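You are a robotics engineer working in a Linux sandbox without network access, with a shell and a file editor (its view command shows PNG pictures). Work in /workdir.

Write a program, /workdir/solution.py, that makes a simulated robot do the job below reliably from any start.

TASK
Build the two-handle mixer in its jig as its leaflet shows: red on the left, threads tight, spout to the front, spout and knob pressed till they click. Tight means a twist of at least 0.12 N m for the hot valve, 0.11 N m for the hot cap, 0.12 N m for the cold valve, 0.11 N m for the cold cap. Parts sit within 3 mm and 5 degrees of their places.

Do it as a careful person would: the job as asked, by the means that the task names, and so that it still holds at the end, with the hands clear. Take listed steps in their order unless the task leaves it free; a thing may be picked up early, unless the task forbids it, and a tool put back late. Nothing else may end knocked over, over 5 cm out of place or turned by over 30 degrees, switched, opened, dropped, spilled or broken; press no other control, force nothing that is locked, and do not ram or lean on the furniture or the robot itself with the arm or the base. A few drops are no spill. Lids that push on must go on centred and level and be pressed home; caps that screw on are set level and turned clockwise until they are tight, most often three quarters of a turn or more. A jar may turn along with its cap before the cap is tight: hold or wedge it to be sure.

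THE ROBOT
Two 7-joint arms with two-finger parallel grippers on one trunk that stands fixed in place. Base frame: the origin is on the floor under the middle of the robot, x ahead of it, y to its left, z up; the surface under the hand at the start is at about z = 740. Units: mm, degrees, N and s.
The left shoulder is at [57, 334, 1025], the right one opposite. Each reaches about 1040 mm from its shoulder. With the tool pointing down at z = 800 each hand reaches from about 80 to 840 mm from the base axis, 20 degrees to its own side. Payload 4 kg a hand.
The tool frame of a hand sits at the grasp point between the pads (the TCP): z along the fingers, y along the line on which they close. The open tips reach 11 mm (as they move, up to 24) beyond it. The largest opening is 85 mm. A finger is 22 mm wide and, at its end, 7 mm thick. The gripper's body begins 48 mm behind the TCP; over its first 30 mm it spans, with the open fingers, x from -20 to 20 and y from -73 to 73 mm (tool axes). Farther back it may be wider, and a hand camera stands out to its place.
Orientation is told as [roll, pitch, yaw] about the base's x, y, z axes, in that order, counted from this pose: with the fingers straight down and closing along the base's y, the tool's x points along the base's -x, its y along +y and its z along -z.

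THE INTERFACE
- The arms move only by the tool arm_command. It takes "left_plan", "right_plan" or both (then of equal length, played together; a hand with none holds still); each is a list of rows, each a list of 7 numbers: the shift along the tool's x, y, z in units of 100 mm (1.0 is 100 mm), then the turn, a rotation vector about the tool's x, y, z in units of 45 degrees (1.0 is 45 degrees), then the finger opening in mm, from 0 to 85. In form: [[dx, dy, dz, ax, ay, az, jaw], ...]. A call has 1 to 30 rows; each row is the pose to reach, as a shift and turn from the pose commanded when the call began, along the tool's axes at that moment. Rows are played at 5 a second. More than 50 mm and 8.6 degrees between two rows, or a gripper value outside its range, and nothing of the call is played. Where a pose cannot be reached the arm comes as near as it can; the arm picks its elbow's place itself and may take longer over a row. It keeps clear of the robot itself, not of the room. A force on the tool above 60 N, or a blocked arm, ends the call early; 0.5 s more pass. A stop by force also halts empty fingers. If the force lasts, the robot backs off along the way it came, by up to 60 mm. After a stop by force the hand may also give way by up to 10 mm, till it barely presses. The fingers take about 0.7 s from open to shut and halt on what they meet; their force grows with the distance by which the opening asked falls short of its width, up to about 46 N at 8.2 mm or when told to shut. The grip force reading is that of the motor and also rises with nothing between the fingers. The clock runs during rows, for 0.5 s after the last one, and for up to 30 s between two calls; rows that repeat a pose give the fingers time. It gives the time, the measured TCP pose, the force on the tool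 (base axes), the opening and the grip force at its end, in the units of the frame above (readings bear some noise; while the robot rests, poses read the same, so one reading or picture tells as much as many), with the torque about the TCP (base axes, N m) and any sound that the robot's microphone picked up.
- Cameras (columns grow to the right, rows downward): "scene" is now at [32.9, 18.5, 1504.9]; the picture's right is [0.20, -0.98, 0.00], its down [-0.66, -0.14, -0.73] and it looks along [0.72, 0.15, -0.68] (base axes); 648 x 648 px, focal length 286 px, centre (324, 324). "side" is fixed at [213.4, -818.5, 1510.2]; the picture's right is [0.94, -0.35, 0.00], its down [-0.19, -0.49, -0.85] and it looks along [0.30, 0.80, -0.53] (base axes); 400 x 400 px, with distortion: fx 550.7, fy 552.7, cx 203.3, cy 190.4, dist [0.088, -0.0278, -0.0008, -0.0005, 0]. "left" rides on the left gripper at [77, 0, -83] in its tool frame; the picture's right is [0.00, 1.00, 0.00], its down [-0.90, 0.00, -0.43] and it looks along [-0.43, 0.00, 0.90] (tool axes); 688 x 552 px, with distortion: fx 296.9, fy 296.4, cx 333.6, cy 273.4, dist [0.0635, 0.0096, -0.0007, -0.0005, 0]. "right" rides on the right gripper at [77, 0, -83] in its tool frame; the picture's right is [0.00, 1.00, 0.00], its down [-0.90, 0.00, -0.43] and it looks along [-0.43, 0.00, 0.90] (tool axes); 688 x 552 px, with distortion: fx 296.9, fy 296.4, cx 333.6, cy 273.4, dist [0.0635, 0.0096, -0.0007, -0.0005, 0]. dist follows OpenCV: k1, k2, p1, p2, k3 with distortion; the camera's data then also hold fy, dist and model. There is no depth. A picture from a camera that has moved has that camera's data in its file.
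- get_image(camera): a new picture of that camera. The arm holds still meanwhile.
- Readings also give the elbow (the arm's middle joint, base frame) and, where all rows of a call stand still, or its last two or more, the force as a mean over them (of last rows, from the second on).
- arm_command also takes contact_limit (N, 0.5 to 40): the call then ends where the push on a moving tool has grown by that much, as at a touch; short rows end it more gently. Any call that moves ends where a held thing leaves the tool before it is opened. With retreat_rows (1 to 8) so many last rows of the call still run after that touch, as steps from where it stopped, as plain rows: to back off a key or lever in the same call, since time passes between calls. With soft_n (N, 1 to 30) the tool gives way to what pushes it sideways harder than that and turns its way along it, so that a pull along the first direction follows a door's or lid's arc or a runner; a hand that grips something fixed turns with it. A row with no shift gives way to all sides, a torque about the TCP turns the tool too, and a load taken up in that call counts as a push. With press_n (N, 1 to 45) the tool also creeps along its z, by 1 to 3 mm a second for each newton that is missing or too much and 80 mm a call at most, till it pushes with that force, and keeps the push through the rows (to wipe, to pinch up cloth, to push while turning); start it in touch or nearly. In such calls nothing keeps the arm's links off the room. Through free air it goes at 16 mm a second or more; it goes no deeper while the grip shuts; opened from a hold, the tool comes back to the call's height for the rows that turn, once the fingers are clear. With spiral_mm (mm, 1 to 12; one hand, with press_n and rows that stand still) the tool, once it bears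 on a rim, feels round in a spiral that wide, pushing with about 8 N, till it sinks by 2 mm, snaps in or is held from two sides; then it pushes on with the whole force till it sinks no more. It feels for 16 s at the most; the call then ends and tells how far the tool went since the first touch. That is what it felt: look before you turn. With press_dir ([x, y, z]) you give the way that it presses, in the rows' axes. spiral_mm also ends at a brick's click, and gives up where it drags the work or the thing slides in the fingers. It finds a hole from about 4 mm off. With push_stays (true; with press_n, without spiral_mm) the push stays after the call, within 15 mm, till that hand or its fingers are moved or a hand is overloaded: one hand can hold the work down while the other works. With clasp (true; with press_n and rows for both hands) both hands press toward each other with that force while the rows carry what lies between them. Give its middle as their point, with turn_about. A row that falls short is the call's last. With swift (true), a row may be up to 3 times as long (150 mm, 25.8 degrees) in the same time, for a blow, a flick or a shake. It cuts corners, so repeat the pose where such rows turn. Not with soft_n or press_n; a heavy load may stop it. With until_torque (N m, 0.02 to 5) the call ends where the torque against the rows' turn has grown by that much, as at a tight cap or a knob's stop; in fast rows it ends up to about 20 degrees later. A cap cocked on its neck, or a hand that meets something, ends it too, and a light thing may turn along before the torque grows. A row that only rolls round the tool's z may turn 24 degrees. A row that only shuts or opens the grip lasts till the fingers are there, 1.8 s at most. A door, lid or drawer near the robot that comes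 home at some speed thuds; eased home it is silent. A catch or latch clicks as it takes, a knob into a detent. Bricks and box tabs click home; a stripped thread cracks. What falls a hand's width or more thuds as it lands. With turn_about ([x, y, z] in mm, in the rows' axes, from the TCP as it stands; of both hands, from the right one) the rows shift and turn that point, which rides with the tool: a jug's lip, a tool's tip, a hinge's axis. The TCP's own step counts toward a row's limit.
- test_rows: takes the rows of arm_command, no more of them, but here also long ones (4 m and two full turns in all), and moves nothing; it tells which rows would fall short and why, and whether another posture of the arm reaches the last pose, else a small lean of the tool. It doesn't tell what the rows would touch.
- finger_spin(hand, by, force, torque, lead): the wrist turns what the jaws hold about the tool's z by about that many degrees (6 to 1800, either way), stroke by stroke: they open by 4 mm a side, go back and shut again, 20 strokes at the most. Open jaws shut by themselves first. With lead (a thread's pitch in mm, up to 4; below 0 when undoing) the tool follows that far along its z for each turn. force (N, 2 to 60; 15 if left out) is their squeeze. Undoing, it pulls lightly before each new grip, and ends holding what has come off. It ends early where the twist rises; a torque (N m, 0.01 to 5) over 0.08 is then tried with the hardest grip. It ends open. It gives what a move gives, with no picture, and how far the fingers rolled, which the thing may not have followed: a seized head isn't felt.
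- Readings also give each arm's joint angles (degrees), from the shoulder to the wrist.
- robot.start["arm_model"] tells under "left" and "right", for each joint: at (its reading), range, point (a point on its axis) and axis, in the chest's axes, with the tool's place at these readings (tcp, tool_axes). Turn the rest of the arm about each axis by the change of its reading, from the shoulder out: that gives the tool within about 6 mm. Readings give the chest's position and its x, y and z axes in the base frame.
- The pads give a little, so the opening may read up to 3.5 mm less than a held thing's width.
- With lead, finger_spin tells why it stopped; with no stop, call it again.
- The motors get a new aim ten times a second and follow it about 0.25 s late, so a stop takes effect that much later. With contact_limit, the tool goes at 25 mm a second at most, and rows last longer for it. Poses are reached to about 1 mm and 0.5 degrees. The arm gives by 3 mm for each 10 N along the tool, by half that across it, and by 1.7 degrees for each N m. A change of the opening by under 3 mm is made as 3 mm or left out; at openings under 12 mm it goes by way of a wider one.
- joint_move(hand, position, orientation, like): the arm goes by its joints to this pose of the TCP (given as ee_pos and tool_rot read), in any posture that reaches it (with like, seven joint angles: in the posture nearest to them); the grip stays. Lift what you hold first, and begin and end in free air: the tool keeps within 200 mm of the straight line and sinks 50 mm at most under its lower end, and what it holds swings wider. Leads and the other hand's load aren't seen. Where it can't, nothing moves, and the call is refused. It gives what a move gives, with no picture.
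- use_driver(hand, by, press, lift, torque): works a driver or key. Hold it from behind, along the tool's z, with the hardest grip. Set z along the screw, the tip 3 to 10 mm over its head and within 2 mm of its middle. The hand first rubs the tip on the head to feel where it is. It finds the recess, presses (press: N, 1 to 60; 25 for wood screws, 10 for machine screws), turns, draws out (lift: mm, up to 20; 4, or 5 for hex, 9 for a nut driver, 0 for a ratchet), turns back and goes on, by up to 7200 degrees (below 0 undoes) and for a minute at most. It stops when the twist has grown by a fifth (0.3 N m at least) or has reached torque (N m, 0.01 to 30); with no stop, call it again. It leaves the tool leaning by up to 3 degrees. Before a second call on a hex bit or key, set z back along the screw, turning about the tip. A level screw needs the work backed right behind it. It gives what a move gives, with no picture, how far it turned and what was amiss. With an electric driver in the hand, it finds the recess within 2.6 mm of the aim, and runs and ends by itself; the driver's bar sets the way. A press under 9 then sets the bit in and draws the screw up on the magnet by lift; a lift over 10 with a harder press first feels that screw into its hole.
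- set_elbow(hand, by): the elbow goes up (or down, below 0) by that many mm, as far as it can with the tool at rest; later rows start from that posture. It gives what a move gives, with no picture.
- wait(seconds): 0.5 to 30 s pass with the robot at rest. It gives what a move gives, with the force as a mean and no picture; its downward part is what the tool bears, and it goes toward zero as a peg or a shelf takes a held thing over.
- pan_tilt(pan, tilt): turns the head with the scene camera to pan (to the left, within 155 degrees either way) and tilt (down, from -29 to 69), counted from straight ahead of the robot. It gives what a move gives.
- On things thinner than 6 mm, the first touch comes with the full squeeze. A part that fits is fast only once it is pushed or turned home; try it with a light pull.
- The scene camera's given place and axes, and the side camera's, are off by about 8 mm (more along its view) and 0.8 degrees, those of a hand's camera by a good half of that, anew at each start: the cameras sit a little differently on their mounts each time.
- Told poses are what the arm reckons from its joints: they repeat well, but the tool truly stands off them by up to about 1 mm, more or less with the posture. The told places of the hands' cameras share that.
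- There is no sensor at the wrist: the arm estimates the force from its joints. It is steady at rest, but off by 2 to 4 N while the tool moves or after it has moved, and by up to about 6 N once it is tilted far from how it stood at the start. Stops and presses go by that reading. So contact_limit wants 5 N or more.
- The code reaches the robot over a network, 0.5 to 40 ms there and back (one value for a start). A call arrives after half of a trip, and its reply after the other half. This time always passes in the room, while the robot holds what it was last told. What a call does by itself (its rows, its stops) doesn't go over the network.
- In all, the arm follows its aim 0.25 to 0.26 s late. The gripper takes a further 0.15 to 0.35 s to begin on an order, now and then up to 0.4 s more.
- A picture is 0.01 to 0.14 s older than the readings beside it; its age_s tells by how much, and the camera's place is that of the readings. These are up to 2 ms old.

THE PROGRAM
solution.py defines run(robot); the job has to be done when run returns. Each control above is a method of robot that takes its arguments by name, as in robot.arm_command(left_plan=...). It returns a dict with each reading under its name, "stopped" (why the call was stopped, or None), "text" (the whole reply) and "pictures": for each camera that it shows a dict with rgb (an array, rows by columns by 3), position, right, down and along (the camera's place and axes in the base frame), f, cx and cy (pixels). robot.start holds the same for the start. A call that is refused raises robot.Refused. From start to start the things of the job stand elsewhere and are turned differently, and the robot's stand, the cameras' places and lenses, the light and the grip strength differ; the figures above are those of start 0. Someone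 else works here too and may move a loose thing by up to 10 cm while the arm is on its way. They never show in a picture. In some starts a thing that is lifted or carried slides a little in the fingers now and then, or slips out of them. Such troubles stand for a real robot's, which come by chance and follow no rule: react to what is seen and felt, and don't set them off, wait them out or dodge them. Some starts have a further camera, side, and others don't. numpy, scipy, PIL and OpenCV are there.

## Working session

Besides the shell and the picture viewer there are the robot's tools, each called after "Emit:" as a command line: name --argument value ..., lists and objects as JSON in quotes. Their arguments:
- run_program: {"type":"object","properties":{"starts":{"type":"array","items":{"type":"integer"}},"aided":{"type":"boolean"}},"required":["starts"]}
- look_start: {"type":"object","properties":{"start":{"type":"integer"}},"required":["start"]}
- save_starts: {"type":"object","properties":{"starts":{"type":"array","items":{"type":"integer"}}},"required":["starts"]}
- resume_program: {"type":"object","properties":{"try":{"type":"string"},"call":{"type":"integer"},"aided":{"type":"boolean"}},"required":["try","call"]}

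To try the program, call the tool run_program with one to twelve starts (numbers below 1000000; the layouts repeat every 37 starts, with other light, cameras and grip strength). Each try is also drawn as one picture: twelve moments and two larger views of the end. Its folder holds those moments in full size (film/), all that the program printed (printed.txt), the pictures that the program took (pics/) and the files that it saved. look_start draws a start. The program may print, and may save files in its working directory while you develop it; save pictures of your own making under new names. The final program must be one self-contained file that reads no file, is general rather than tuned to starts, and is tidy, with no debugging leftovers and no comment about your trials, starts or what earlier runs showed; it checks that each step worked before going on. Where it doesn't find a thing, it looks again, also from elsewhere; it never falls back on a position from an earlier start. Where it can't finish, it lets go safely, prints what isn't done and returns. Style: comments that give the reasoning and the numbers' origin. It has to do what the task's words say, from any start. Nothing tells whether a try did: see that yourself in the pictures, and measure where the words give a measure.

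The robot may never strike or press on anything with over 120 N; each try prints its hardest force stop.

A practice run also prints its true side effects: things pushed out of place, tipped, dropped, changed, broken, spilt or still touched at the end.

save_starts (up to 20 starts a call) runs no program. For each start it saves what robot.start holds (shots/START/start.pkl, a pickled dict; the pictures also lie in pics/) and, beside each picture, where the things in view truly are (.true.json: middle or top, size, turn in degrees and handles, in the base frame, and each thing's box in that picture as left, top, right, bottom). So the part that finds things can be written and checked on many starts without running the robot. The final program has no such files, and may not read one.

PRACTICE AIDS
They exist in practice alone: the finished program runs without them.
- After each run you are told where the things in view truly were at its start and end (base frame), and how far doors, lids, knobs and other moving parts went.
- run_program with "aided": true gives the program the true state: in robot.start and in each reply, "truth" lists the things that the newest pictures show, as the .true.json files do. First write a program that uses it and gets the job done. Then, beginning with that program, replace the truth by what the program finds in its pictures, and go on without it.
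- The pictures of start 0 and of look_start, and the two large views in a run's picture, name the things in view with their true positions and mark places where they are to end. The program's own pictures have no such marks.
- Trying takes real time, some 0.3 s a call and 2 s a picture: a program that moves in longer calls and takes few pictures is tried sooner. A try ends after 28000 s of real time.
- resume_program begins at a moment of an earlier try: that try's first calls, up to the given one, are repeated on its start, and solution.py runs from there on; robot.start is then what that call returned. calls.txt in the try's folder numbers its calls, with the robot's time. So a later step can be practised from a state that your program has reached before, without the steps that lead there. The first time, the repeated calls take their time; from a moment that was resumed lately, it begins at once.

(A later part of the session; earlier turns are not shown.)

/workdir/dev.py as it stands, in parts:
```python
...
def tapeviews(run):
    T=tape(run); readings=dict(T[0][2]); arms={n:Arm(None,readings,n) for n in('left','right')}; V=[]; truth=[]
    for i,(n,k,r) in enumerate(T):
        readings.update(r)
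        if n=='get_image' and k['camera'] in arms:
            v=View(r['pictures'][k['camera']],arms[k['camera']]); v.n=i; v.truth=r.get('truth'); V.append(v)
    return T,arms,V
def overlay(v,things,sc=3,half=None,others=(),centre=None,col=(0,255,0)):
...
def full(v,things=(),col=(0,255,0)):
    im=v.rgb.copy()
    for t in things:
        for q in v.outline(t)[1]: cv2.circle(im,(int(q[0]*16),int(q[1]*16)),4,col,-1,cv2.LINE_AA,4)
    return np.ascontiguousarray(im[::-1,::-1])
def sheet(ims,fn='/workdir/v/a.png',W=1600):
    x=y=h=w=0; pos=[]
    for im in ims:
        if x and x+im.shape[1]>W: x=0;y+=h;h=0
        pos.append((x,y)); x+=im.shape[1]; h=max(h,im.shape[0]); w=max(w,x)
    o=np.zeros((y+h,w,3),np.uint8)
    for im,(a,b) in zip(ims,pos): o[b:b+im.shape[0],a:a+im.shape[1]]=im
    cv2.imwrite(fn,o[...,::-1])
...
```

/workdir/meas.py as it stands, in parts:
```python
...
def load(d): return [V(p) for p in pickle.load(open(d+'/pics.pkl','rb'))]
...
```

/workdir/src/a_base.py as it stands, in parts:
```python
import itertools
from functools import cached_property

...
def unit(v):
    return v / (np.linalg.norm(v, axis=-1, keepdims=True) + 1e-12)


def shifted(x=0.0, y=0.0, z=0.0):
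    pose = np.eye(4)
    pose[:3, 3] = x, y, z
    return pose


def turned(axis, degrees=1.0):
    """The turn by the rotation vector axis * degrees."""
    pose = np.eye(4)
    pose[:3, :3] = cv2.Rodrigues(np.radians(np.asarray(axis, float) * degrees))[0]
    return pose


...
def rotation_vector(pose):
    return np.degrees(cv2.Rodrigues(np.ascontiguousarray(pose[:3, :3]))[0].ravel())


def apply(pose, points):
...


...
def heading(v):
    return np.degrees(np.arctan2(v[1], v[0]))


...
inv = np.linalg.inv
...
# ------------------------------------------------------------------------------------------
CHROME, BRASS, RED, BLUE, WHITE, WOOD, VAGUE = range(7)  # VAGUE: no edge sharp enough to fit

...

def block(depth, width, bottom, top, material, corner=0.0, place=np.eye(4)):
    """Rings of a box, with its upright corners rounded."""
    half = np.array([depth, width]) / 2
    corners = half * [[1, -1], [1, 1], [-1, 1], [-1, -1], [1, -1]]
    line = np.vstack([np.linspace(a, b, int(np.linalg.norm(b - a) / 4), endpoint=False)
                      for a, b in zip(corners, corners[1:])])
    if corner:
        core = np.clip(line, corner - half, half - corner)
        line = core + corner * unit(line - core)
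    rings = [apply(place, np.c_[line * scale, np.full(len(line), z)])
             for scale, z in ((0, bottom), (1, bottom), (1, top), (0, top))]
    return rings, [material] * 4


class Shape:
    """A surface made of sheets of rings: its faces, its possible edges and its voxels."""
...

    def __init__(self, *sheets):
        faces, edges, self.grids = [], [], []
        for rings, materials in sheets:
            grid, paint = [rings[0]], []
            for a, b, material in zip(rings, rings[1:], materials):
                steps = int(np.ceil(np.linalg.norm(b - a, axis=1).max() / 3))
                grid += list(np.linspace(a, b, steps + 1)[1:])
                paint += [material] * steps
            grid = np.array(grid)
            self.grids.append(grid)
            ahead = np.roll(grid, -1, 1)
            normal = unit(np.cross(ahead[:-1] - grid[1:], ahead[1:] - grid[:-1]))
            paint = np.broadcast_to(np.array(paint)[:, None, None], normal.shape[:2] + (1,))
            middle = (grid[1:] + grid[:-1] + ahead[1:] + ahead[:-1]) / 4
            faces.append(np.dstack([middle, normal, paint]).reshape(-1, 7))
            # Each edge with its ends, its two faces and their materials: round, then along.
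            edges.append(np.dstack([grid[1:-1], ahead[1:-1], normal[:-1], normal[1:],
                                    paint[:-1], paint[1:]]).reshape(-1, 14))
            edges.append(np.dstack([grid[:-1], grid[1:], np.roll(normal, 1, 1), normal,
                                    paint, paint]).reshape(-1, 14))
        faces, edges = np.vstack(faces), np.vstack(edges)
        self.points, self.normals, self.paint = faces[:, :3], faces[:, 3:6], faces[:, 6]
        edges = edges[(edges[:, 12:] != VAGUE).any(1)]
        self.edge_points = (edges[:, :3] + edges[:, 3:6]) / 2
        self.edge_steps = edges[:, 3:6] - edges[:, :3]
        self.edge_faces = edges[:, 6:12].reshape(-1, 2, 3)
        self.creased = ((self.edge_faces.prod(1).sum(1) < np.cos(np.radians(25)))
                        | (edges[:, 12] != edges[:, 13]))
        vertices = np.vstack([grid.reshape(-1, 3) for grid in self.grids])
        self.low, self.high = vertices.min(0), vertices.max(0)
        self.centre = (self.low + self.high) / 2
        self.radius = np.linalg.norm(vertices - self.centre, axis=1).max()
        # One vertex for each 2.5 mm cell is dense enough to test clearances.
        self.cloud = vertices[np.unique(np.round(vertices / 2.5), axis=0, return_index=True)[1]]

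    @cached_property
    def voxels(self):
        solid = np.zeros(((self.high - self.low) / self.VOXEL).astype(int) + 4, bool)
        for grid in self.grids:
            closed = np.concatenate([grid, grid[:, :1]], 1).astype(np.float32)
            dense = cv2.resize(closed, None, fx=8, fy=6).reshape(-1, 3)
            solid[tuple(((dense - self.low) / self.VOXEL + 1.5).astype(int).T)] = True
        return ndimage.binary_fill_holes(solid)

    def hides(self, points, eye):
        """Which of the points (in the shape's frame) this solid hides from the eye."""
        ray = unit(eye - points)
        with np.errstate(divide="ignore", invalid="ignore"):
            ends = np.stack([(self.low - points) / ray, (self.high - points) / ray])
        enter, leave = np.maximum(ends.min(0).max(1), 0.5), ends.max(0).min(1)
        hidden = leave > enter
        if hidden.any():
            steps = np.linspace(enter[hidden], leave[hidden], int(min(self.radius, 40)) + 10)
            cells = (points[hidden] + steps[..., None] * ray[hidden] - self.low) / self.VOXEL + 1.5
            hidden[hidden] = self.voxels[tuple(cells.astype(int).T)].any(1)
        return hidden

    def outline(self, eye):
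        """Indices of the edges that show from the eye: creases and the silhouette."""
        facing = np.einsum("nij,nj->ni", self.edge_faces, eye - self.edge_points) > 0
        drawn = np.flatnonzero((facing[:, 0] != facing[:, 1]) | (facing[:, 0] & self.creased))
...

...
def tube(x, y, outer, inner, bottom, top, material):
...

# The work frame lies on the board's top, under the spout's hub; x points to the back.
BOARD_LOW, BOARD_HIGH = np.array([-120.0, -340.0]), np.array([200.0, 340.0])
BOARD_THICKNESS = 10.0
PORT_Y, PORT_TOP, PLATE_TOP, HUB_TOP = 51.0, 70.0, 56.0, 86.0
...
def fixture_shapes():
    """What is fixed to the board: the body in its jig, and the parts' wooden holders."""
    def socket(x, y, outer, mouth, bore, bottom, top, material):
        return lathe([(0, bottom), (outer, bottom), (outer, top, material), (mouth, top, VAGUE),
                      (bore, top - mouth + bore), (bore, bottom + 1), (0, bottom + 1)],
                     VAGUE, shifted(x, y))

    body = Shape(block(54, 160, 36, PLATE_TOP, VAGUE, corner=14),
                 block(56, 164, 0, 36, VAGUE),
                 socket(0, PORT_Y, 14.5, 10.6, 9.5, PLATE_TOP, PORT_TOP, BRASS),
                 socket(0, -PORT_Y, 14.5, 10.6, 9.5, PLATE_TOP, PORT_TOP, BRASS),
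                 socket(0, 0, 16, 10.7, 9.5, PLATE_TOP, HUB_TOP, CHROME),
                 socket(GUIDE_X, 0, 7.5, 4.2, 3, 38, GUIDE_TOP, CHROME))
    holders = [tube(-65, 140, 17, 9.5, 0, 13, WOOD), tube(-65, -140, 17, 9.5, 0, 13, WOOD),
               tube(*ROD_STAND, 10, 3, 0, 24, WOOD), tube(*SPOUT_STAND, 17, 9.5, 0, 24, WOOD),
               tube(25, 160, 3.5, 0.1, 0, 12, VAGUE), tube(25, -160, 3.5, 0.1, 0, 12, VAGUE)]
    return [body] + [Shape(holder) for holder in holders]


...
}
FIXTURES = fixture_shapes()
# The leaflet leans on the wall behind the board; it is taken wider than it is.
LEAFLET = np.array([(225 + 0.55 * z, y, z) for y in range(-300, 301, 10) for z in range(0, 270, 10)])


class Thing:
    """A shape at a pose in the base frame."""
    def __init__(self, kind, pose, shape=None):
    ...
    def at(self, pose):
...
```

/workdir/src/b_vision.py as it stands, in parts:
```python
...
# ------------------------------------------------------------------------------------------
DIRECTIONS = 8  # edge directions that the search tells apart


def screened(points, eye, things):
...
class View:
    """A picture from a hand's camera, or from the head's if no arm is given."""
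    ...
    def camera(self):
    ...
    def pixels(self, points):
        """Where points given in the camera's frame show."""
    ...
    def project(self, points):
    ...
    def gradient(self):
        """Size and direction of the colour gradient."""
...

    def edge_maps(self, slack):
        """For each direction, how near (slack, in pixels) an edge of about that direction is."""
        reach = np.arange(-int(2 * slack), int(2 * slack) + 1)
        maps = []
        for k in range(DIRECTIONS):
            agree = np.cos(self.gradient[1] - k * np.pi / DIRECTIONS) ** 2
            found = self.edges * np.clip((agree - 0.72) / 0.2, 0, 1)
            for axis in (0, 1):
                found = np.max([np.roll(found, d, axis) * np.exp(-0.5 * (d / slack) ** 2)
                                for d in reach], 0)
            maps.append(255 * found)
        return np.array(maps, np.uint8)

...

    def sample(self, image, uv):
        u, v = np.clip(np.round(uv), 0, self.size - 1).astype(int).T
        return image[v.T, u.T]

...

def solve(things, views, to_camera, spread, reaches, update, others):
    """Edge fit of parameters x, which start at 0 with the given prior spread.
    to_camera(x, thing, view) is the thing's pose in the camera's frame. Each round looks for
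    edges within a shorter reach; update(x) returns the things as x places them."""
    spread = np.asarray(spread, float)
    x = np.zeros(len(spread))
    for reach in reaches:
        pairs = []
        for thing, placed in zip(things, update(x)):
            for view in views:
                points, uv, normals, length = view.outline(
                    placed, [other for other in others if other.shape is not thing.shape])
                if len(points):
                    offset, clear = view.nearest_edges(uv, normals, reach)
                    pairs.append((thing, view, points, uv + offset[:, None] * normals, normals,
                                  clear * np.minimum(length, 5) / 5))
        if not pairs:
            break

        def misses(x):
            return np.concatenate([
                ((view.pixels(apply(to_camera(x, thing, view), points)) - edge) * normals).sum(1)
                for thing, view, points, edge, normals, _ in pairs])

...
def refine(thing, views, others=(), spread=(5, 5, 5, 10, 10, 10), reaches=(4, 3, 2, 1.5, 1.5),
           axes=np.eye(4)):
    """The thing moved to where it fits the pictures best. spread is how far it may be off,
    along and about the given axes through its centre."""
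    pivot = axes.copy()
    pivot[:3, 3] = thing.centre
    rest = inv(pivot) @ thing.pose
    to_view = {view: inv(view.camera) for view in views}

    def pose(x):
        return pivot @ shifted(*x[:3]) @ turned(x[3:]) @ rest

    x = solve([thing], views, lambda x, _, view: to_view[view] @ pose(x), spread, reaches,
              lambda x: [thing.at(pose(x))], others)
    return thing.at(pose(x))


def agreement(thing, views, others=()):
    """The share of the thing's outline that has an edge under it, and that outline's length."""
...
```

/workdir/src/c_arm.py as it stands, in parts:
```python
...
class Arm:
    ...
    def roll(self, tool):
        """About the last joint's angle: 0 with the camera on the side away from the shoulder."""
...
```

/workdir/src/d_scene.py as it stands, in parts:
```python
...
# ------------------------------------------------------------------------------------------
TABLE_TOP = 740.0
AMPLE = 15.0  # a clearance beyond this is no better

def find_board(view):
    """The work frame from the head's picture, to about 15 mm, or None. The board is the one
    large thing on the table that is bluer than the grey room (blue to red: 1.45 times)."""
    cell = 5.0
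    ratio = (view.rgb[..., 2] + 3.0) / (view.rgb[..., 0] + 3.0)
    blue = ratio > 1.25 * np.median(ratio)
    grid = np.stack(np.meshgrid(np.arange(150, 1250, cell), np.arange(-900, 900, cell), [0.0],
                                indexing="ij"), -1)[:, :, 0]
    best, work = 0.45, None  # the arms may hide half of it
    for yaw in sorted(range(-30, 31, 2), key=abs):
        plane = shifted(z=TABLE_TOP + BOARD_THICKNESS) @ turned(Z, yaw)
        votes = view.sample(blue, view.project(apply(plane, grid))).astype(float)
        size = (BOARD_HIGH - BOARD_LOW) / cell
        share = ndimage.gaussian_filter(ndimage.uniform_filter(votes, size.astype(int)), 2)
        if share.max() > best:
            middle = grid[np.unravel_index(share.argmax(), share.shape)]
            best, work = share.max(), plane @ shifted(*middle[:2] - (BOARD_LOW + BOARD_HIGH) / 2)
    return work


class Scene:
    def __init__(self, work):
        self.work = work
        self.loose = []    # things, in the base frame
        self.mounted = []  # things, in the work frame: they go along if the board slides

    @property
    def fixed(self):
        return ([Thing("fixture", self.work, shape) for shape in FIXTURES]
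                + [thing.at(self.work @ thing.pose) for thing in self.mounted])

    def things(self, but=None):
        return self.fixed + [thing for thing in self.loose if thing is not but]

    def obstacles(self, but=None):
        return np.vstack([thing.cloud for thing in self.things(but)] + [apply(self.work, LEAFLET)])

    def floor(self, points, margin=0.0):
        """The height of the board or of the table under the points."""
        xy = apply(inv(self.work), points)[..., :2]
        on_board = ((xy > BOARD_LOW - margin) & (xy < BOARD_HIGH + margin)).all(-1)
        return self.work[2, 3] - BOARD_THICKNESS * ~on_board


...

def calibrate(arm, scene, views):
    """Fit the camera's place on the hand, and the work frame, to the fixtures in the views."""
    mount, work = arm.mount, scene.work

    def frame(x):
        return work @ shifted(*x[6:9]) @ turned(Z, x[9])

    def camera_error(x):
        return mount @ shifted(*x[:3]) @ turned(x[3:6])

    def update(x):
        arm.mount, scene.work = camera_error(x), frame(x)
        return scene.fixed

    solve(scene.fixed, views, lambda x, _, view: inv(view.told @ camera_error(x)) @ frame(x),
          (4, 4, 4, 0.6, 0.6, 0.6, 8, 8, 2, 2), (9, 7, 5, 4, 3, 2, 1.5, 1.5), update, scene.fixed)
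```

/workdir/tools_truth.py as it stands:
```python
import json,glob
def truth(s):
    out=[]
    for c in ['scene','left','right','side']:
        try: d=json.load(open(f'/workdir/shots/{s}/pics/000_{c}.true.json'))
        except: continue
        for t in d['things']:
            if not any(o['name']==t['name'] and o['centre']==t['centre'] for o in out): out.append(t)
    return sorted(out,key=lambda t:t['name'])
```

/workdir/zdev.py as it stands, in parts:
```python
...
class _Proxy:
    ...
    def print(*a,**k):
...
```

View /workdir/runs/018_start32/film.png

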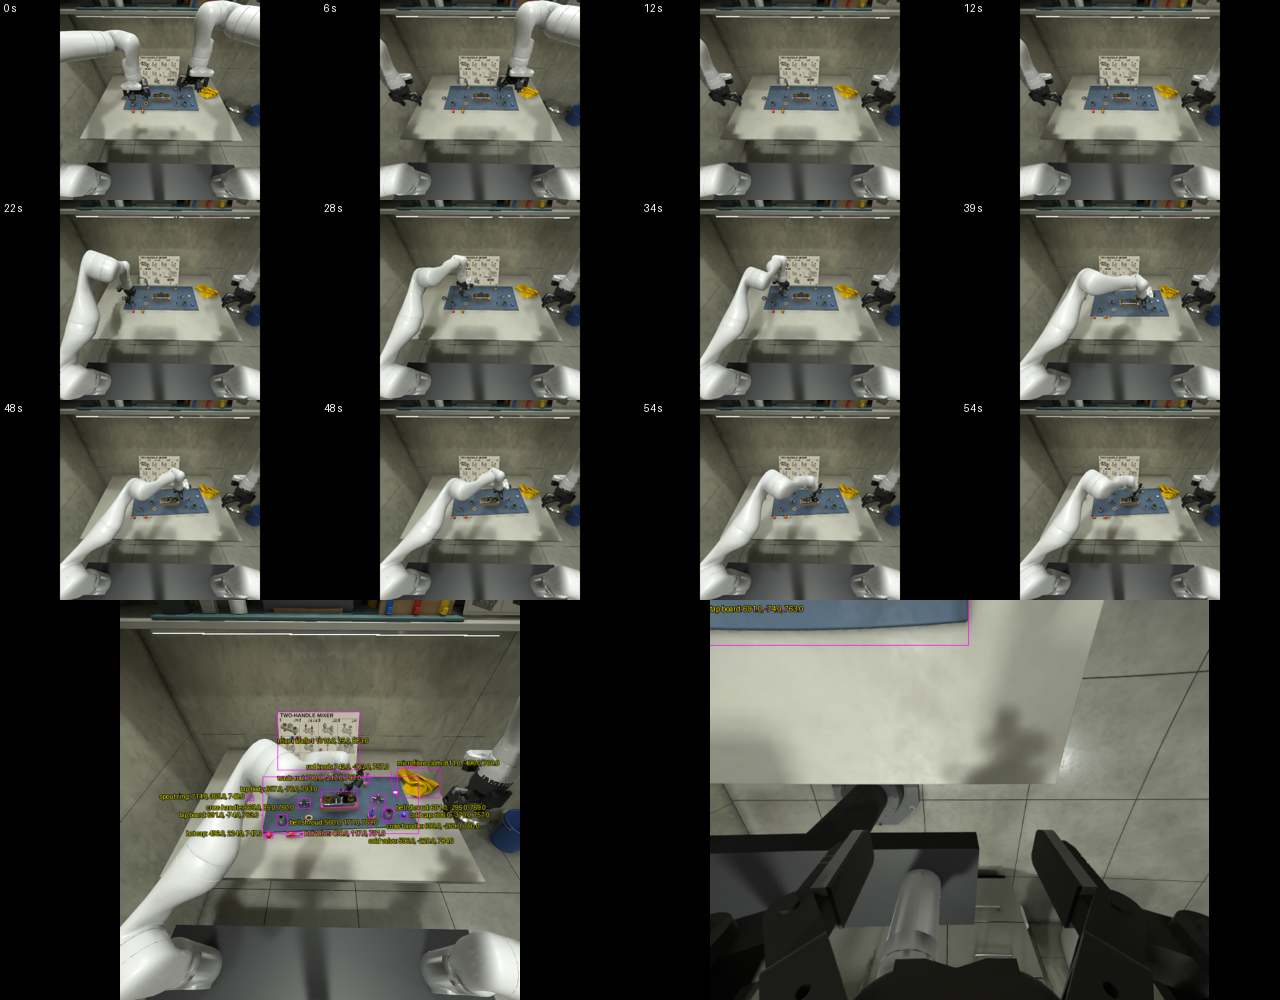

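```bash
cd /workdir; python - <<'E'
s=open('/workdir/src/d_scene.py').read()
a=s.index("    cell = 5.0"); b=s.index("class Scene")
s=s[:a]+'''    cell = 5.0
    ratio = (view.rgb[..., 2] + 3.0) / (view.rgb[..., 0] + 3.0)
    blue = np.pad((ratio > 1.25 * np.median(ratio))[1:-1, 1:-1], 1)  # nothing beyond the border
    grid = np.stack(np.meshgrid(np.arange(200, 1150, cell), np.arange(-800, 800, cell), [0.0],
                                indexing="ij"), -1)[:, :, 0]
    size = ((BOARD_HIGH - BOARD_LOW) / cell).astype(int)
    best, work = 0.7, None  # the parts on it hide up to a fifth of it
    for yaw in range(-30, 31):
        plane = shifted(z=TABLE_TOP + BOARD_THICKNESS) @ turned(Z, yaw)
        votes = view.sample(blue, view.project(apply(plane, grid))).astype(float)
        share = ndimage.gaussian_filter(ndimage.uniform_filter(votes, size, mode="constant"), 2)
        if share.max() > best:
            middle = grid[np.unravel_index(share.argmax(), share.shape)]
            best, work = share.max(), plane @ shifted(*middle[:2] - (BOARD_LOW + BOARD_HIGH) / 2)
    return work


'''+s[b:]
open('/workdir/src/d_scene.py','w').write(s)
s=open('/workdir/src/b_vision.py').read()
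a=s.index("    def edge_maps"); b=s.index("    @cached_property\n    def colours")
s=s[:a]+'''    @cached_property
    def edge_maps(self):
        """For each direction, how near an edge of about that direction is, from 0 to 255.
        The slack is what SEARCH_STEP makes in pixels on the table."""
        slack = np.clip(SEARCH_STEP * 0.8 * self.focal[0] / (self.camera[2, 3] - TABLE_TOP), 1.5, 3.5)
        reach = np.arange(-int(2 * slack), int(2 * slack) + 1)
        maps = []
        for k in range(DIRECTIONS):
            agree = np.cos(self.gradient[1] - k * np.pi / DIRECTIONS) ** 2
            found = (255 * self.edges * np.clip((agree - 0.72) / 0.2, 0, 1)).astype(np.uint8)
            for axis in (0, 1):
                fading = [cv2.convertScaleAbs(found, alpha=np.exp(-0.5 * (d / slack) ** 2))
                          for d in reach]
                found = np.max([np.roll(image, d, axis) for image, d in zip(fading, reach)], 0)
            maps.append(found)
        return np.array(maps)

'''+s[b:]
s=s.replace("DIRECTIONS = 8  # edge directions that the search tells apart\n","DIRECTIONS = 8     # edge directions that the search tells apart\nSEARCH_STEP = 2.0  # and the places\n")
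s+='''

@cache
def sketch(shape, direction):
    """A few points of the outline as seen from a direction, the edges' ways there, and a few
    points of the surface with their paint."""
    eye = shape.centre + 250 * unit(np.array(direction))
    drawn = shape.outline(eye)
    facing = (shape.normals * unit(eye - shape.points)).sum(1)
    faces = np.flatnonzero(facing > 0.3)
    faces = faces[~shape.hides(shape.points[faces] + 1.2 * shape.normals[faces], eye)]
    length = np.linalg.norm(np.cross(shape.edge_steps[drawn], unit(eye - shape.centre)), axis=1)

    def spread(indices, weights, count):
        total = np.cumsum(weights)
        return indices[np.searchsorted(total, (np.arange(count) + 0.5) / count * total[-1])]

    drawn, faces = spread(drawn, length, 56), spread(faces, (facing * shape.areas)[faces], 20)
    return shape.edge_points[drawn], shape.edge_steps[drawn], shape.points[faces], shape.paint[faces]


def slide(shape, poses, views, reach):
    """Slide the shape over the table from each pose, by up to reach either way.
    Returns each pose's best score and that pose moved to its best place."""
    steps = np.arange(-reach, reach + 0.1, SEARCH_STEP)
    shifts = np.stack(np.meshgrid(steps, steps, [0.0]), -1).reshape(-1, 3)
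    centre = apply(poses[0], shape.centre)
    edge_score = paint_score = 0.0
    for view in views:
        width, area = view.size[0], view.size.prod()
        to_camera = inv(view.camera) @ poses
        eyes = np.round(8 * unit(inv(to_camera)[:, :3, 3] - shape.centre))
        points, ways, faces, paint = map(np.array, zip(*(sketch(shape, tuple(eye)) for eye in eyes)))
        uv, ahead, face_uv = (
            view.pixels(local @ to_camera[:, :3, :3].transpose(0, 2, 1) + to_camera[:, None, :3, 3])
            for local in (points, points + ways / 2, faces))
        way = ahead - uv
        sector = np.round(np.arctan2(way[..., 0], -way[..., 1]) / np.pi * DIRECTIONS) % DIRECTIONS
        moves = (np.round(view.project(centre + shifts) - view.project(centre)) @ (1, width))

        def mean_of(maps, layer, pixels):
            index = (layer * area + np.round(pixels) @ (1, width)).astype(np.int32)
            return maps.take(index[..., None] + moves.astype(np.int32), mode="clip").mean(1) / 255

        edge_score += mean_of(view.edge_maps, sector, uv) / len(views)
        paint_score += mean_of(view.paint_maps, paint, face_uv) / len(views)
    score = edge_score * paint_score
    best = poses.copy()
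    best[:, :3, 3] += shifts[score.argmax(1)]
    return score.max(1), best
'''
a=s.index("    @cached_property\n    def colours"); b=s.index("    def sample(self")
s=s[:a]+'''    @cached_property
    def paint_maps(self):
        return np.full((7,) + self.rgb.shape[:2], 255, np.uint8)

'''+s[b:]
open('/workdir/src/b_vision.py','w').write(s)
s=open('/workdir/src/a_base.py').read()
s=s.replace("from functools import cached_property","from functools import cache, cached_property")
s=s.replace("""            normal = unit(np.cross(ahead[:-1] - grid[1:], ahead[1:] - grid[:-1]))
""","""            area = np.cross(ahead[:-1] - grid[1:], ahead[1:] - grid[:-1]) / 2
            normal = unit(area)
""").replace("np.dstack([middle, normal, paint])","np.dstack([middle, area, paint])")
s=s.replace("""        self.points, self.normals, self.paint = faces[:, :3], faces[:, 3:6], faces[:, 6]
""","""        self.points, self.paint = faces[:, :3], faces[:, 6].astype(int)
        self.normals, self.areas = unit(faces[:, 3:6]), np.linalg.norm(faces[:, 3:6], axis=1)
""")
s=s.replace("# The work frame lies on","TABLE_TOP = 740.0\n# The work frame lies on")
open('/workdir/src/a_base.py','w').write(s)
s=open('/workdir/src/d_scene.py').read().replace("TABLE_TOP = 740.0\n",""); open('/workdir/src/d_scene.py','w').write(s)
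E
cat > t5.py <<'E'
exec(open('dev.py').read())
from tools_truth import truth
for s in range(37):
    st=pickle.load(open(f'shots/{s}/start.pkl','rb'))
    b=[t for t in truth(s) if t['name']=='cold valve']
    w=find_board(View(st['pictures']['scene']))
    print(s,None if w is None else (np.round(w[:2,3]-(np.array(b[0]['centre'][:2])+[65,140])).astype(int).tolist(),round(heading(w[:3,0]))),end='; ')
E
python t5.py
cat > t6.py <<'E'
exec(open('dev.py').read())
from tools_truth import truth
out={}
for s in (1,3,5,6,7,11,13,25,26):
    T,arms,V=tapeviews(f'018_start{s}')
    hub=np.r_[np.array([t for t in truth(s) if t['name']=='cold valve'][0]['centre'][:2])+[65,140],750]
    scene=Scene(find_board(View(T[0][2]['pictures']['scene'])) if 0 else shifted(*hub+[12,-14,0])@turned(Z,2))
    for n,arm in arms.items():
        t0=time.time(); vs=[v for v in V if v.arm is arm][:5]
        sc,ps=slide(FIXTURES[0],np.array([scene.work@turned(Z,a) for a in range(-4,5,2)]),vs,36)
        scene.work=ps[sc.argmax()]; c=scene.work[:3,3]-hub
        calibrate(arm,scene,vs)
        print(s,n,sc,c[:2],'work',scene.work[:3,3]-hub,round(heading(scene.work[:3,0]),2),'mount',arm.mount[:3,3],rotation_vector(arm.mount),np.round(agreement(scene.fixed[0],vs),2),round(time.time()-t0,1))
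        out[s,n]=arm.mount
pickle.dump(out,open('v/mounts.pkl','wb'))
E
python t6.py
```

```text
0 ([-10, 12], 2); 1 ([15, -5], 0); 2 ([-12, -10], 1); 3 ([-16, 1], 1); 4 ([-10, 14], -1); 5 ([7, 0], -2); 6 ([1, -10], 1); 7 ([-7, -12], -1); 8 ([15, 6], 1); 9 ([11, 12], -2); 10 ([2, 14], -1); 11 ([4, -4], 1); 12 ([10, 5], 0); 13 ([-10, 5], 0); 14 ([-5, 10], 0); 15 None; 16 ([-10, 5], 1); 17 ([-14, -22], -1); 18 ([-5, 10], 0); 19 ([-1, -5], 1); 20 ([0, 10], 0); 21 ([-11, 11], 1); 22 ([11, 18], -1); 23 ([8, 11], 1); 24 ([8, -10], 2); 25 ([17, 13], -1); 26 ([5, -6], -1); 27 ([22, 17], 2); 28 ([5, 15], 0); 29 ([20, 3], 1); 30 ([6, -21], -1); 31 ([10, 10], 0); 32 None; 33 ([-4, -1], -1); 34 ([0, -5], 0); 35 ([-20, 5], 0); 36 ([-9, 4], -1); 1 left [0.51 0.5  0.5  0.47 0.44] [-4.  4.] work [-0.48  1.36  0.19] 0.08 mount [-3.61 -1.32 -6.35] [-0.37  0.28 -0.67] [   0.68 3298.63] 1.0
1 right [0.36 0.37 0.38 0.36 0.36] [-0.48  3.36] work [-1.04 -0.49  0.7 ] -0.05 mount [-3.78  1.59  6.87] [-0.45 -0.19  0.57] [   0.7  3415.48] 0.9
3 left [0.55 0.58 0.61 0.56 0.52] [0. 2.] work [ 0.54  0.67 -0.35] 0.23 mount [-3.62 -1.74 -3.1 ] [-0.48  0.39  0.52] [   0.75 3206.77] 0.8
3 right [0.31 0.31 0.3  0.3  0.29] [-3.46  8.67] work [-0.57  7.27 -3.85] -3.23 mount [ 1.21 -3.54  1.  ] [-0.6  -0.75  1.31] [   0.15 3155.81] 0.7
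5 left [0.36 0.36 0.37 0.36 0.35] [-2. -4.] work [ 0.85 -2.56 -1.16] 1.2 mount [-0.13 -1.4   3.4 ] [-0.77 -0.54 -0.85] [   0.37 3404.11] 0.8
5 right [0.62 0.67 0.66 0.61 0.52] [0.85 1.44] work [-0.94  0.56  0.64] 0.23 mount [0.61 2.14 4.32] [ 0.26  0.1  -0.02] [   0.66 3340.69] 0.8
6 left [0.47 0.46 0.43 0.42 0.41] [-2.  0.] work [ 0.59  0.5  -0.72] 0.03 mount [-3.75 -1.86 -2.25] [-0.19 -0.05  0.09] [   0.63 3273.46] 0.8
6 right [0.36 0.37 0.4  0.4  0.39] [-3.41  2.5 ] work [-0.3  -0.9   2.05] -0.86 mount [0.5  5.71 8.62] [ 0.08 -0.27  0.69] [   0.6  3449.23] 0.9
7 left [0.53 0.51 0.49 0.44 0.39] [-2.  4.] work [ 0.33  0.01 -0.35] 0.28 mount [-0.9  -1.72  5.57] [ 0.3   0.11 -0.61] [   0.63 3354.94] 0.8
7 right [0.57 0.62 0.61 0.57 0.52] [2.33 0.01] work [ 1.18 -0.89  0.35] -0.06 mount [-1.23 -1.15  0.08] [-0.05  0.19  0.01] [   0.57 3045.6 ] 0.8
11 left [0.42 0.45 0.44 0.44 0.42] [-4. -4.] work [-0.2  -0.49 -0.92] 0.02 mount [-1.86 -2.57 -2.7 ] [ 0.54  0.14 -0.23] [   0.72 3213.09] 0.8
11 right [0.58 0.62 0.67 0.62 0.58] [-0.2  -0.49] work [0.06 0.6  0.14] -0.13 mount [ 0.45  0.64 -3.45] [ 0.26 -0.1  -0.07] [   0.64 3151.7 ] 0.8
13 left [0.55 0.56 0.55 0.51 0.48] [-2.  0.] work [-0.63 -0.44 -0.83] 0.14 mount [ 0.17 -2.28 -3.86] [-0.28  0.02 -0.23] [   0.6  3185.77] 0.8
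13 right [0.44 0.45 0.46 0.47 0.44] [-0.63 -2.44] work [ 0.95  0.76 -1.88] -0.28 mount [-0.57 -3.94  2.04] [ 0.18 -0.08  0.38] [   0.56 3200.  ] 0.8
25 left [0.49 0.54 0.54 0.5  0.44] [-2.  2.] work [ 0.04 -0.07 -1.37] 0.11 mount [  1.65  -0.44 -13.31] [-0.26 -0.13 -0.01] [   0.59 3254.81] 0.8
25 right [0.48 0.52 0.53 0.53 0.49] [0.04 1.93] work [ 0.03 -0.52 -1.73] 0.03 mount [4.03 0.97 7.42] [ 0.18 -0.02  0.05] [   0.56 3468.76] 0.8
26 left [0.54 0.54 0.53 0.48 0.44] [-2.  2.] work [-0.34  1.3  -0.05] 0.01 mount [-1.13  0.84  4.5 ] [-0.07  0.23  0.07] [   0.65 3437.06] 0.8
26 right [0.54 0.56 0.58 0.56 0.51] [-0.34  1.3 ] work [ 0.17  0.84 -1.46] 0.75 mount [-0.34 -3.44 -5.65] [-0.2   0.13 -0.69] [   0.65 3140.97] 0.8
```

```bash
cd /workdir; python - <<'E'
s=open('/workdir/src/a_base.py').read()
s=s.replace("""def block(depth, width, bottom, top, material, corner=0.0, place=np.eye(4)):
    \"\"\"Rings of a box, with its upright corners rounded.\"\"\"""","""def block(depth, width, bottom, top, material, corner=0.0, place=np.eye(4), hollow=0.0):
    \"\"\"Rings of a box, with its upright corners rounded; the middle of its top may be left out.\"\"\"""")
s=s.replace("((0, bottom), (1, bottom), (1, top), (0, top))","((hollow, bottom), (1, bottom), (1, top), (hollow, top))")
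s=s.replace("""    def __init__(self, *sheets):
        faces, edges, self.grids = [], [], []""","""    def __init__(self, *sheets, opaque=True):
        faces, edges, self.grids, self.opaque = [], [], [], opaque""")
s=s.replace("hidden = leave > enter\n","hidden = (leave > enter) & self.opaque\n")
s=s.replace("FIXTURES = fixture_shapes()\n","""FIXTURES = fixture_shapes()
BOARD = Shape(block(*BOARD_HIGH - BOARD_LOW, -BOARD_THICKNESS, 0, VAGUE + 1, hollow=0.99,
                    place=shifted(*(BOARD_LOW + BOARD_HIGH) / 2)), opaque=False)
""")
open('/workdir/src/a_base.py','w').write(s)
E
cat > t7.py <<'E'
exec(open('dev.py').read())
M=pickle.load(open('v/mounts.pkl','rb'))
T,arms,V=tapeviews('018_start3')
arms['left'].mount=M[3,'left']
scene=Scene(shifted(650.54,50.67,749.65)@turned(Z,0.23))
FIXTURES[0]=Shape(*[block(54,160,36,56,CHROME,corner=14),block(56,164,0,36,WOOD)],tube(0,51,14.5,10.6,56,70,BRASS),tube(0,-51,14.5,10.6,56,70,BRASS),tube(0,0,16,10.7,56,86,BRASS),tube(35,0,7.5,4.2,38,68,BRASS))
F=scene.fixed+[Thing('b',scene.work,BOARD)]
sheet([overlay(V[i],F,800,half=h,centre=apply(scene.work,(0,0,40))) for i,h in ((0,190),(2,190),(4,130),(1,130))])
E
python t7.py
```

```text
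(no output)
```

View /workdir/v/a.png

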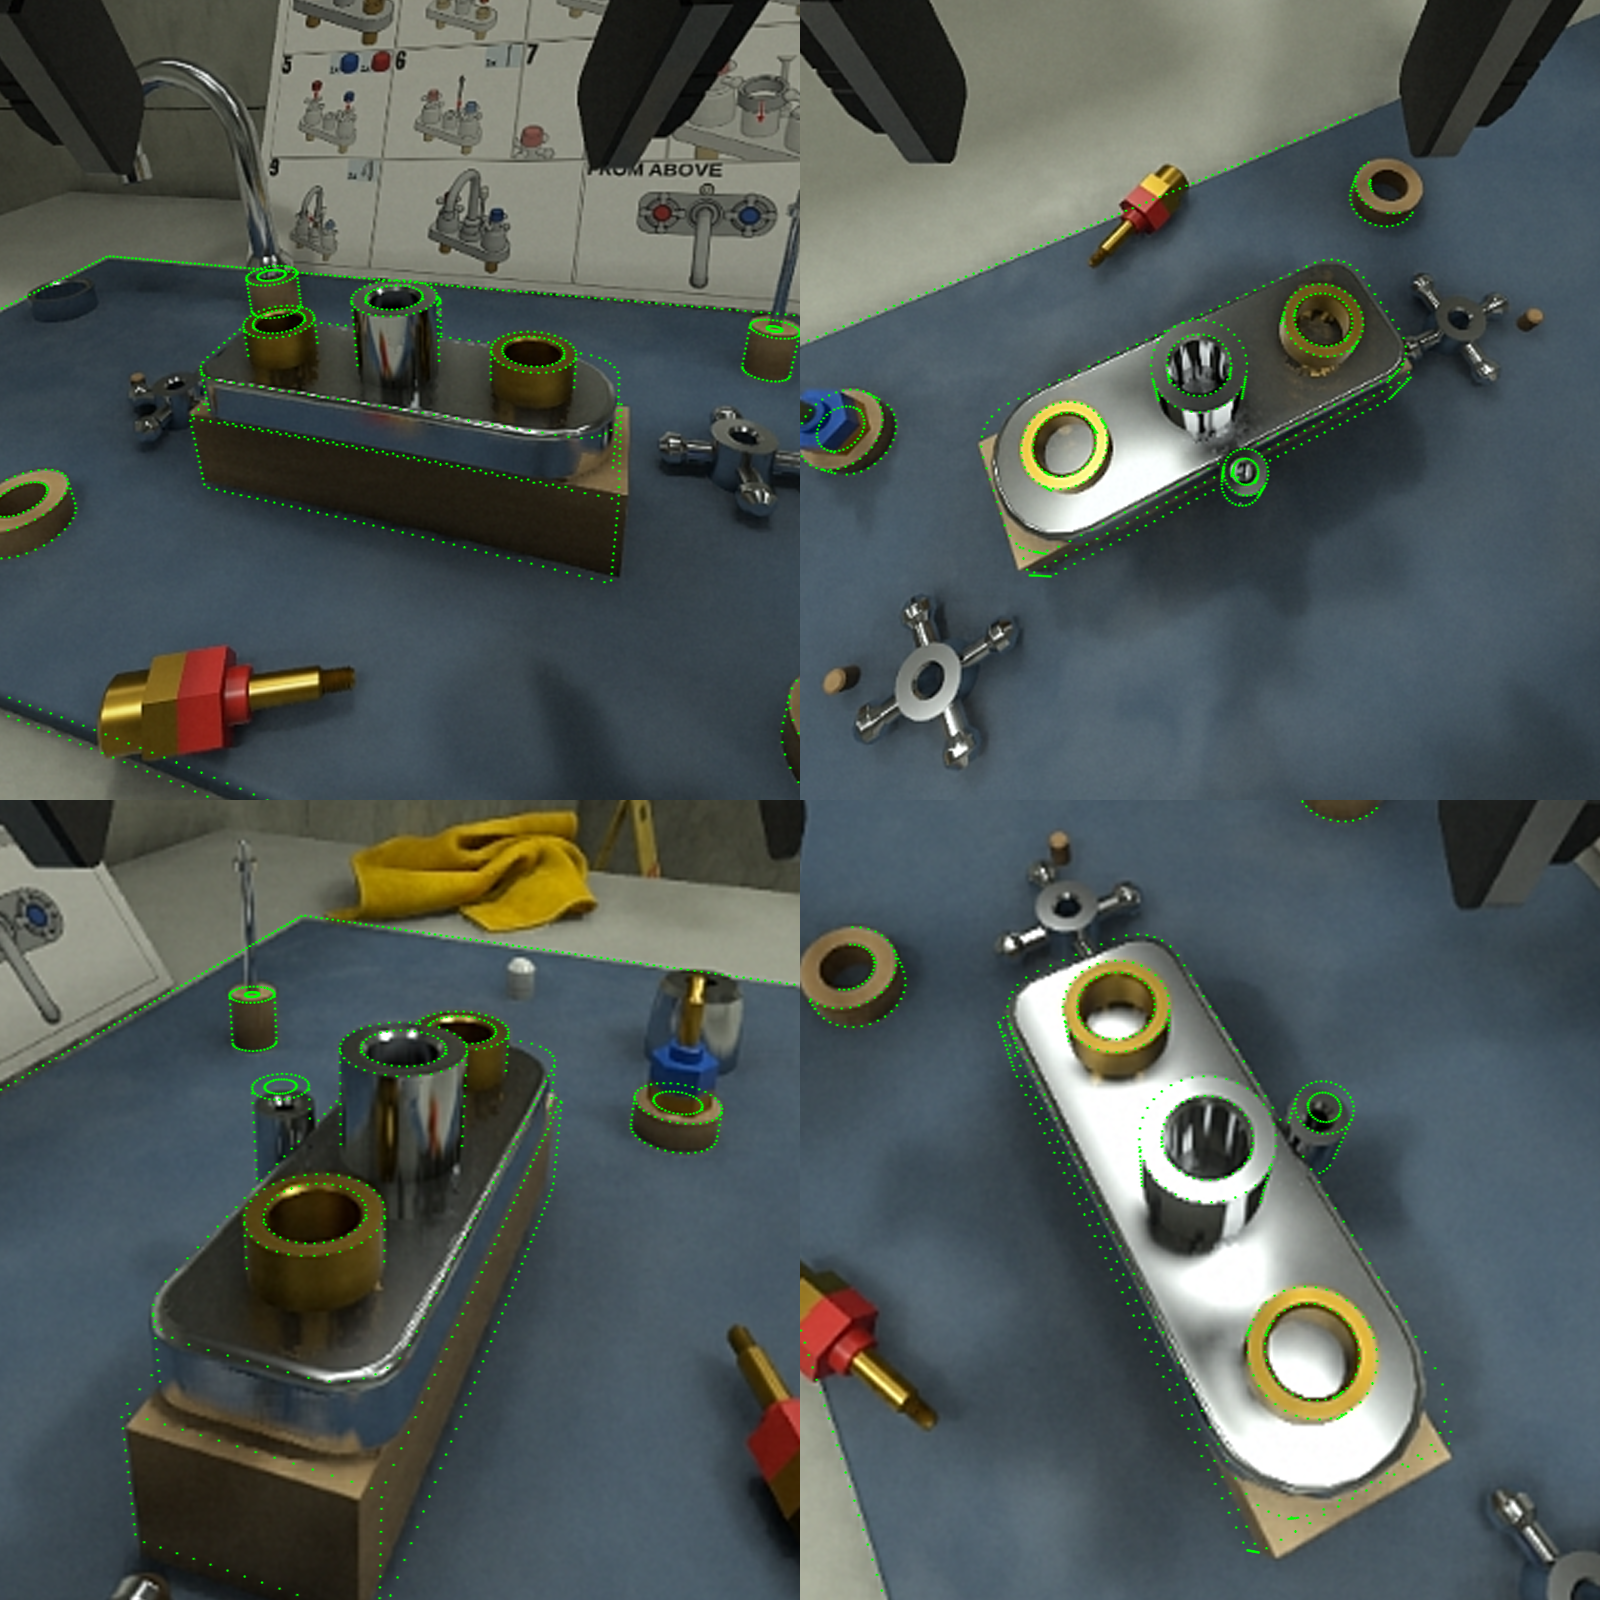

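```bash
cd /workdir; python - <<'E'
s=open('/workdir/src/a_base.py').read()
s=s.replace("block(54, 160, 36, PLATE_TOP, VAGUE, corner=14)","block(51, 159, 36, PLATE_TOP, VAGUE, corner=14)").replace("block(56, 164, 0, 36, VAGUE)","block(50, 170, 0, 36, WOOD)")
s=s.replace("VAGUE + 1","PLAIN").replace("CHROME, BRASS, RED, BLUE, WHITE, WOOD, VAGUE = range(7)","CHROME, BRASS, RED, BLUE, WHITE, WOOD, PLAIN, VAGUE = range(8)")
open('/workdir/src/a_base.py','w').write(s)
s=open('/workdir/src/b_vision.py').read().replace("np.full((7,)","np.full((8,)"); open('/workdir/src/b_vision.py','w').write(s)
s=open('/workdir/src/d_scene.py').read()
a=s.index("def calibrate")
s=s[:a]+'''def calibrate(arm, scene, views):
    """Fit the camera's place on the hand, and the work frame, to the fixtures in the views.
    The board's long, lone edges bring the fit near; the small fixtures make it exact."""
    scores, poses = slide(FIXTURES[0], scene.work @ [turned(Z, a) for a in (-2, 0, 2)], views, 40)
    work, fixtures = poses[scores.argmax()], [Thing("board", scene.work, BOARD)] + scene.fixed

    def frame(x):
        return work @ shifted(*x[6:9]) @ turned(Z, x[9])

    def mount(x):
        return shifted(*x[:3]) @ turned(x[3:6])

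    def update(x):
        arm.mount, scene.work = mount(x), frame(x)
        return [fixture.at(scene.work) for fixture in fixtures]

    x = np.zeros(10)
    for count, reaches in ((1, (20, 16, 12, 8, 6)), (len(fixtures), (6, 4, 3, 2, 1.5, 1.5))):
        x = solve(fixtures[:count], views, lambda x, view: inv(view.told @ mount(x)) @ frame(x),
                  x, (4, 4, 7, 0.6, 0.6, 0.6, 8, 8, 2, 2), reaches, update, scene.things())
    arm.mount_doubt = 2.0
    return agreement(scene.fixed[0], views)[0]
'''
open('/workdir/src/d_scene.py','w').write(s)
s=open('/workdir/src/b_vision.py').read()
s=s.replace('''def solve(things, views, to_camera, spread, reaches, update, others):
    """Edge fit of parameters x, which start at 0 with the given prior spread.
    to_camera(x, thing, view) is the thing's pose in the camera's frame. Each round looks for
    edges within a shorter reach; update(x) returns the things as x places them."""
    spread = np.asarray(spread, float)
    x = np.zeros(len(spread))
''','''def solve(things, views, to_camera, x, spread, reaches, update, others):
    """Edge fit of parameters x, which are expected within the spread of 0. The things share one
    pose: to_camera(x, view) in a camera's frame; update(x) returns them as x places them.
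    Each round looks for edges within a shorter reach."""
    spread = np.asarray(spread, float)
''')
s=s.replace("pairs.append((thing, view, points,","pairs.append((view, points,").replace("to_camera(x, thing, view), points","to_camera(x, view), points").replace("for thing, view, points, edge, normals, _ in pairs","for view, points, edge, normals, _ in pairs")
s=s.replace("lambda x, _, view: to_view[view] @ pose(x), spread, reaches,\n              lambda","lambda x, view: to_view[view] @ pose(x), np.zeros(6), spread,\n              reaches, lambda")
open('/workdir/src/b_vision.py','w').write(s)
E
cat > t6.py <<'E'
exec(open('dev.py').read())
from tools_truth import truth
out={}
for s in (1,3,5,6,7,11,13,25,26):
    T,arms,V=tapeviews(f'018_start{s}')
    hub=np.r_[np.array([t for t in truth(s) if t['name']=='cold valve'][0]['centre'][:2])+[65,140],750]
    for n,arm in arms.items():
        scene=Scene(shifted(*hub+[20,-22,0])@turned(Z,2))
        t0=time.time(); vs=[v for v in V if v.arm is arm][:5]
        ag=calibrate(arm,scene,vs)
        print(s,n[0],'work',scene.work[:3,3]-hub,round(heading(scene.work[:3,0]),2),'mount',arm.mount[:3,3],rotation_vector(arm.mount),round(ag,2),round(agreement(Thing('b',scene.work,BOARD),vs)[0],2),round(time.time()-t0,1))
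        out[s,n]=arm.mount; out[s,n,'work']=scene.work
pickle.dump(out,open('v/mounts.pkl','wb'))
E
python t6.py
```

```text
1 l work [-0.69  1.58  0.06] 0.05 mount [-3.73 -1.63 -7.53] [-0.55  0.32 -0.6 ] 0.64 0.72 1.2
1 r work [-0.88 -0.32 -0.19] -0.08 mount [-4.34  0.93  6.21] [-0.51 -0.07  0.66] 0.68 0.69 1.1
3 l work [ 0.68  0.65 -0.72] 0.33 mount [-4.31 -2.64 -4.06] [-0.7   0.57  0.45] 0.74 0.63 1.0
3 r work [-0.67  0.61  0.16] -0.42 mount [-1.62  4.45 11.14] [-0.08 -0.52 -0.16] 0.6 0.51 1.0
5 l work [ 1.51  0.06 -2.5 ] 0.3 mount [-4.44 -1.02  4.89] [-0.72 -0.18 -0.27] 0.67 0.58 1.0
5 r work [-0.88  0.61 -0.11] 0.35 mount [-0.29  1.96  3.22] [ 0.2   0.33 -0.05] 0.65 0.65 1.0
6 l work [ 0.12  0.81 -1.07] -0.03 mount [-3.12 -2.18 -3.98] [-0.39 -0.17  0.08] 0.56 0.75 1.0
6 r work [-0.4  -0.79  1.36] -0.78 mount [0.79 5.05 7.7 ] [-0.12 -0.31  0.6 ] 0.61 0.7 1.0
7 l work [ 3.57 -3.45  0.32] 0.32 mount [ 0.64 -3.37 11.93] [-0.14 -0.1  -0.69] 0.19 0.66 1.0
7 r work [ 0.76 -1.18  0.51] 0.06 mount [-1.28 -0.61 -1.17] [-0.05  0.21 -0.02] 0.59 0.7 1.0
11 l work [ 4.32 -5.41 -3.9 ] -0.25 mount [-0.99 -6.45  7.93] [ 0.18 -0.02 -0.07] 0.22 0.7 1.0
11 r work [-0.    0.58 -0.27] 0.1 mount [-1.26  0.21 -3.95] [ 0.15  0.3  -0.16] 0.64 0.67 1.0
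13 l work [-1.33 -0.11 -0.32] 0.13 mount [ 0.76 -1.6  -5.8 ] [-0.41 -0.06 -0.32] 0.56 0.78 1.1
13 r work [ 0.81  0.61 -2.69] -0.09 mount [-1.17 -4.46  1.27] [0.03 0.09 0.29] 0.58 0.65 1.0
25 l work [ 5.01  2.26 -3.41] -0.23 mount [ 0.18 -4.72 -4.74] [-0.8   0.06  0.25] 0.21 0.55 1.0
25 r work [-0.07 -0.4  -2.15] 0.11 mount [4.62 1.2  7.24] [ 0.28 -0.16 -0.12] 0.54 0.55 1.1
26 l work [-0.53  1.49 -0.07] 0.39 mount [-1.61 -0.13  3.21] [-0.43  0.42 -0.27] 0.61 0.65 1.0
26 r work [ 4.45  7.69 -2.26] 0.18 mount [-2.77 -4.2   2.69] [-0.34  0.31  0.11] 0.2 0.68 1.1
```

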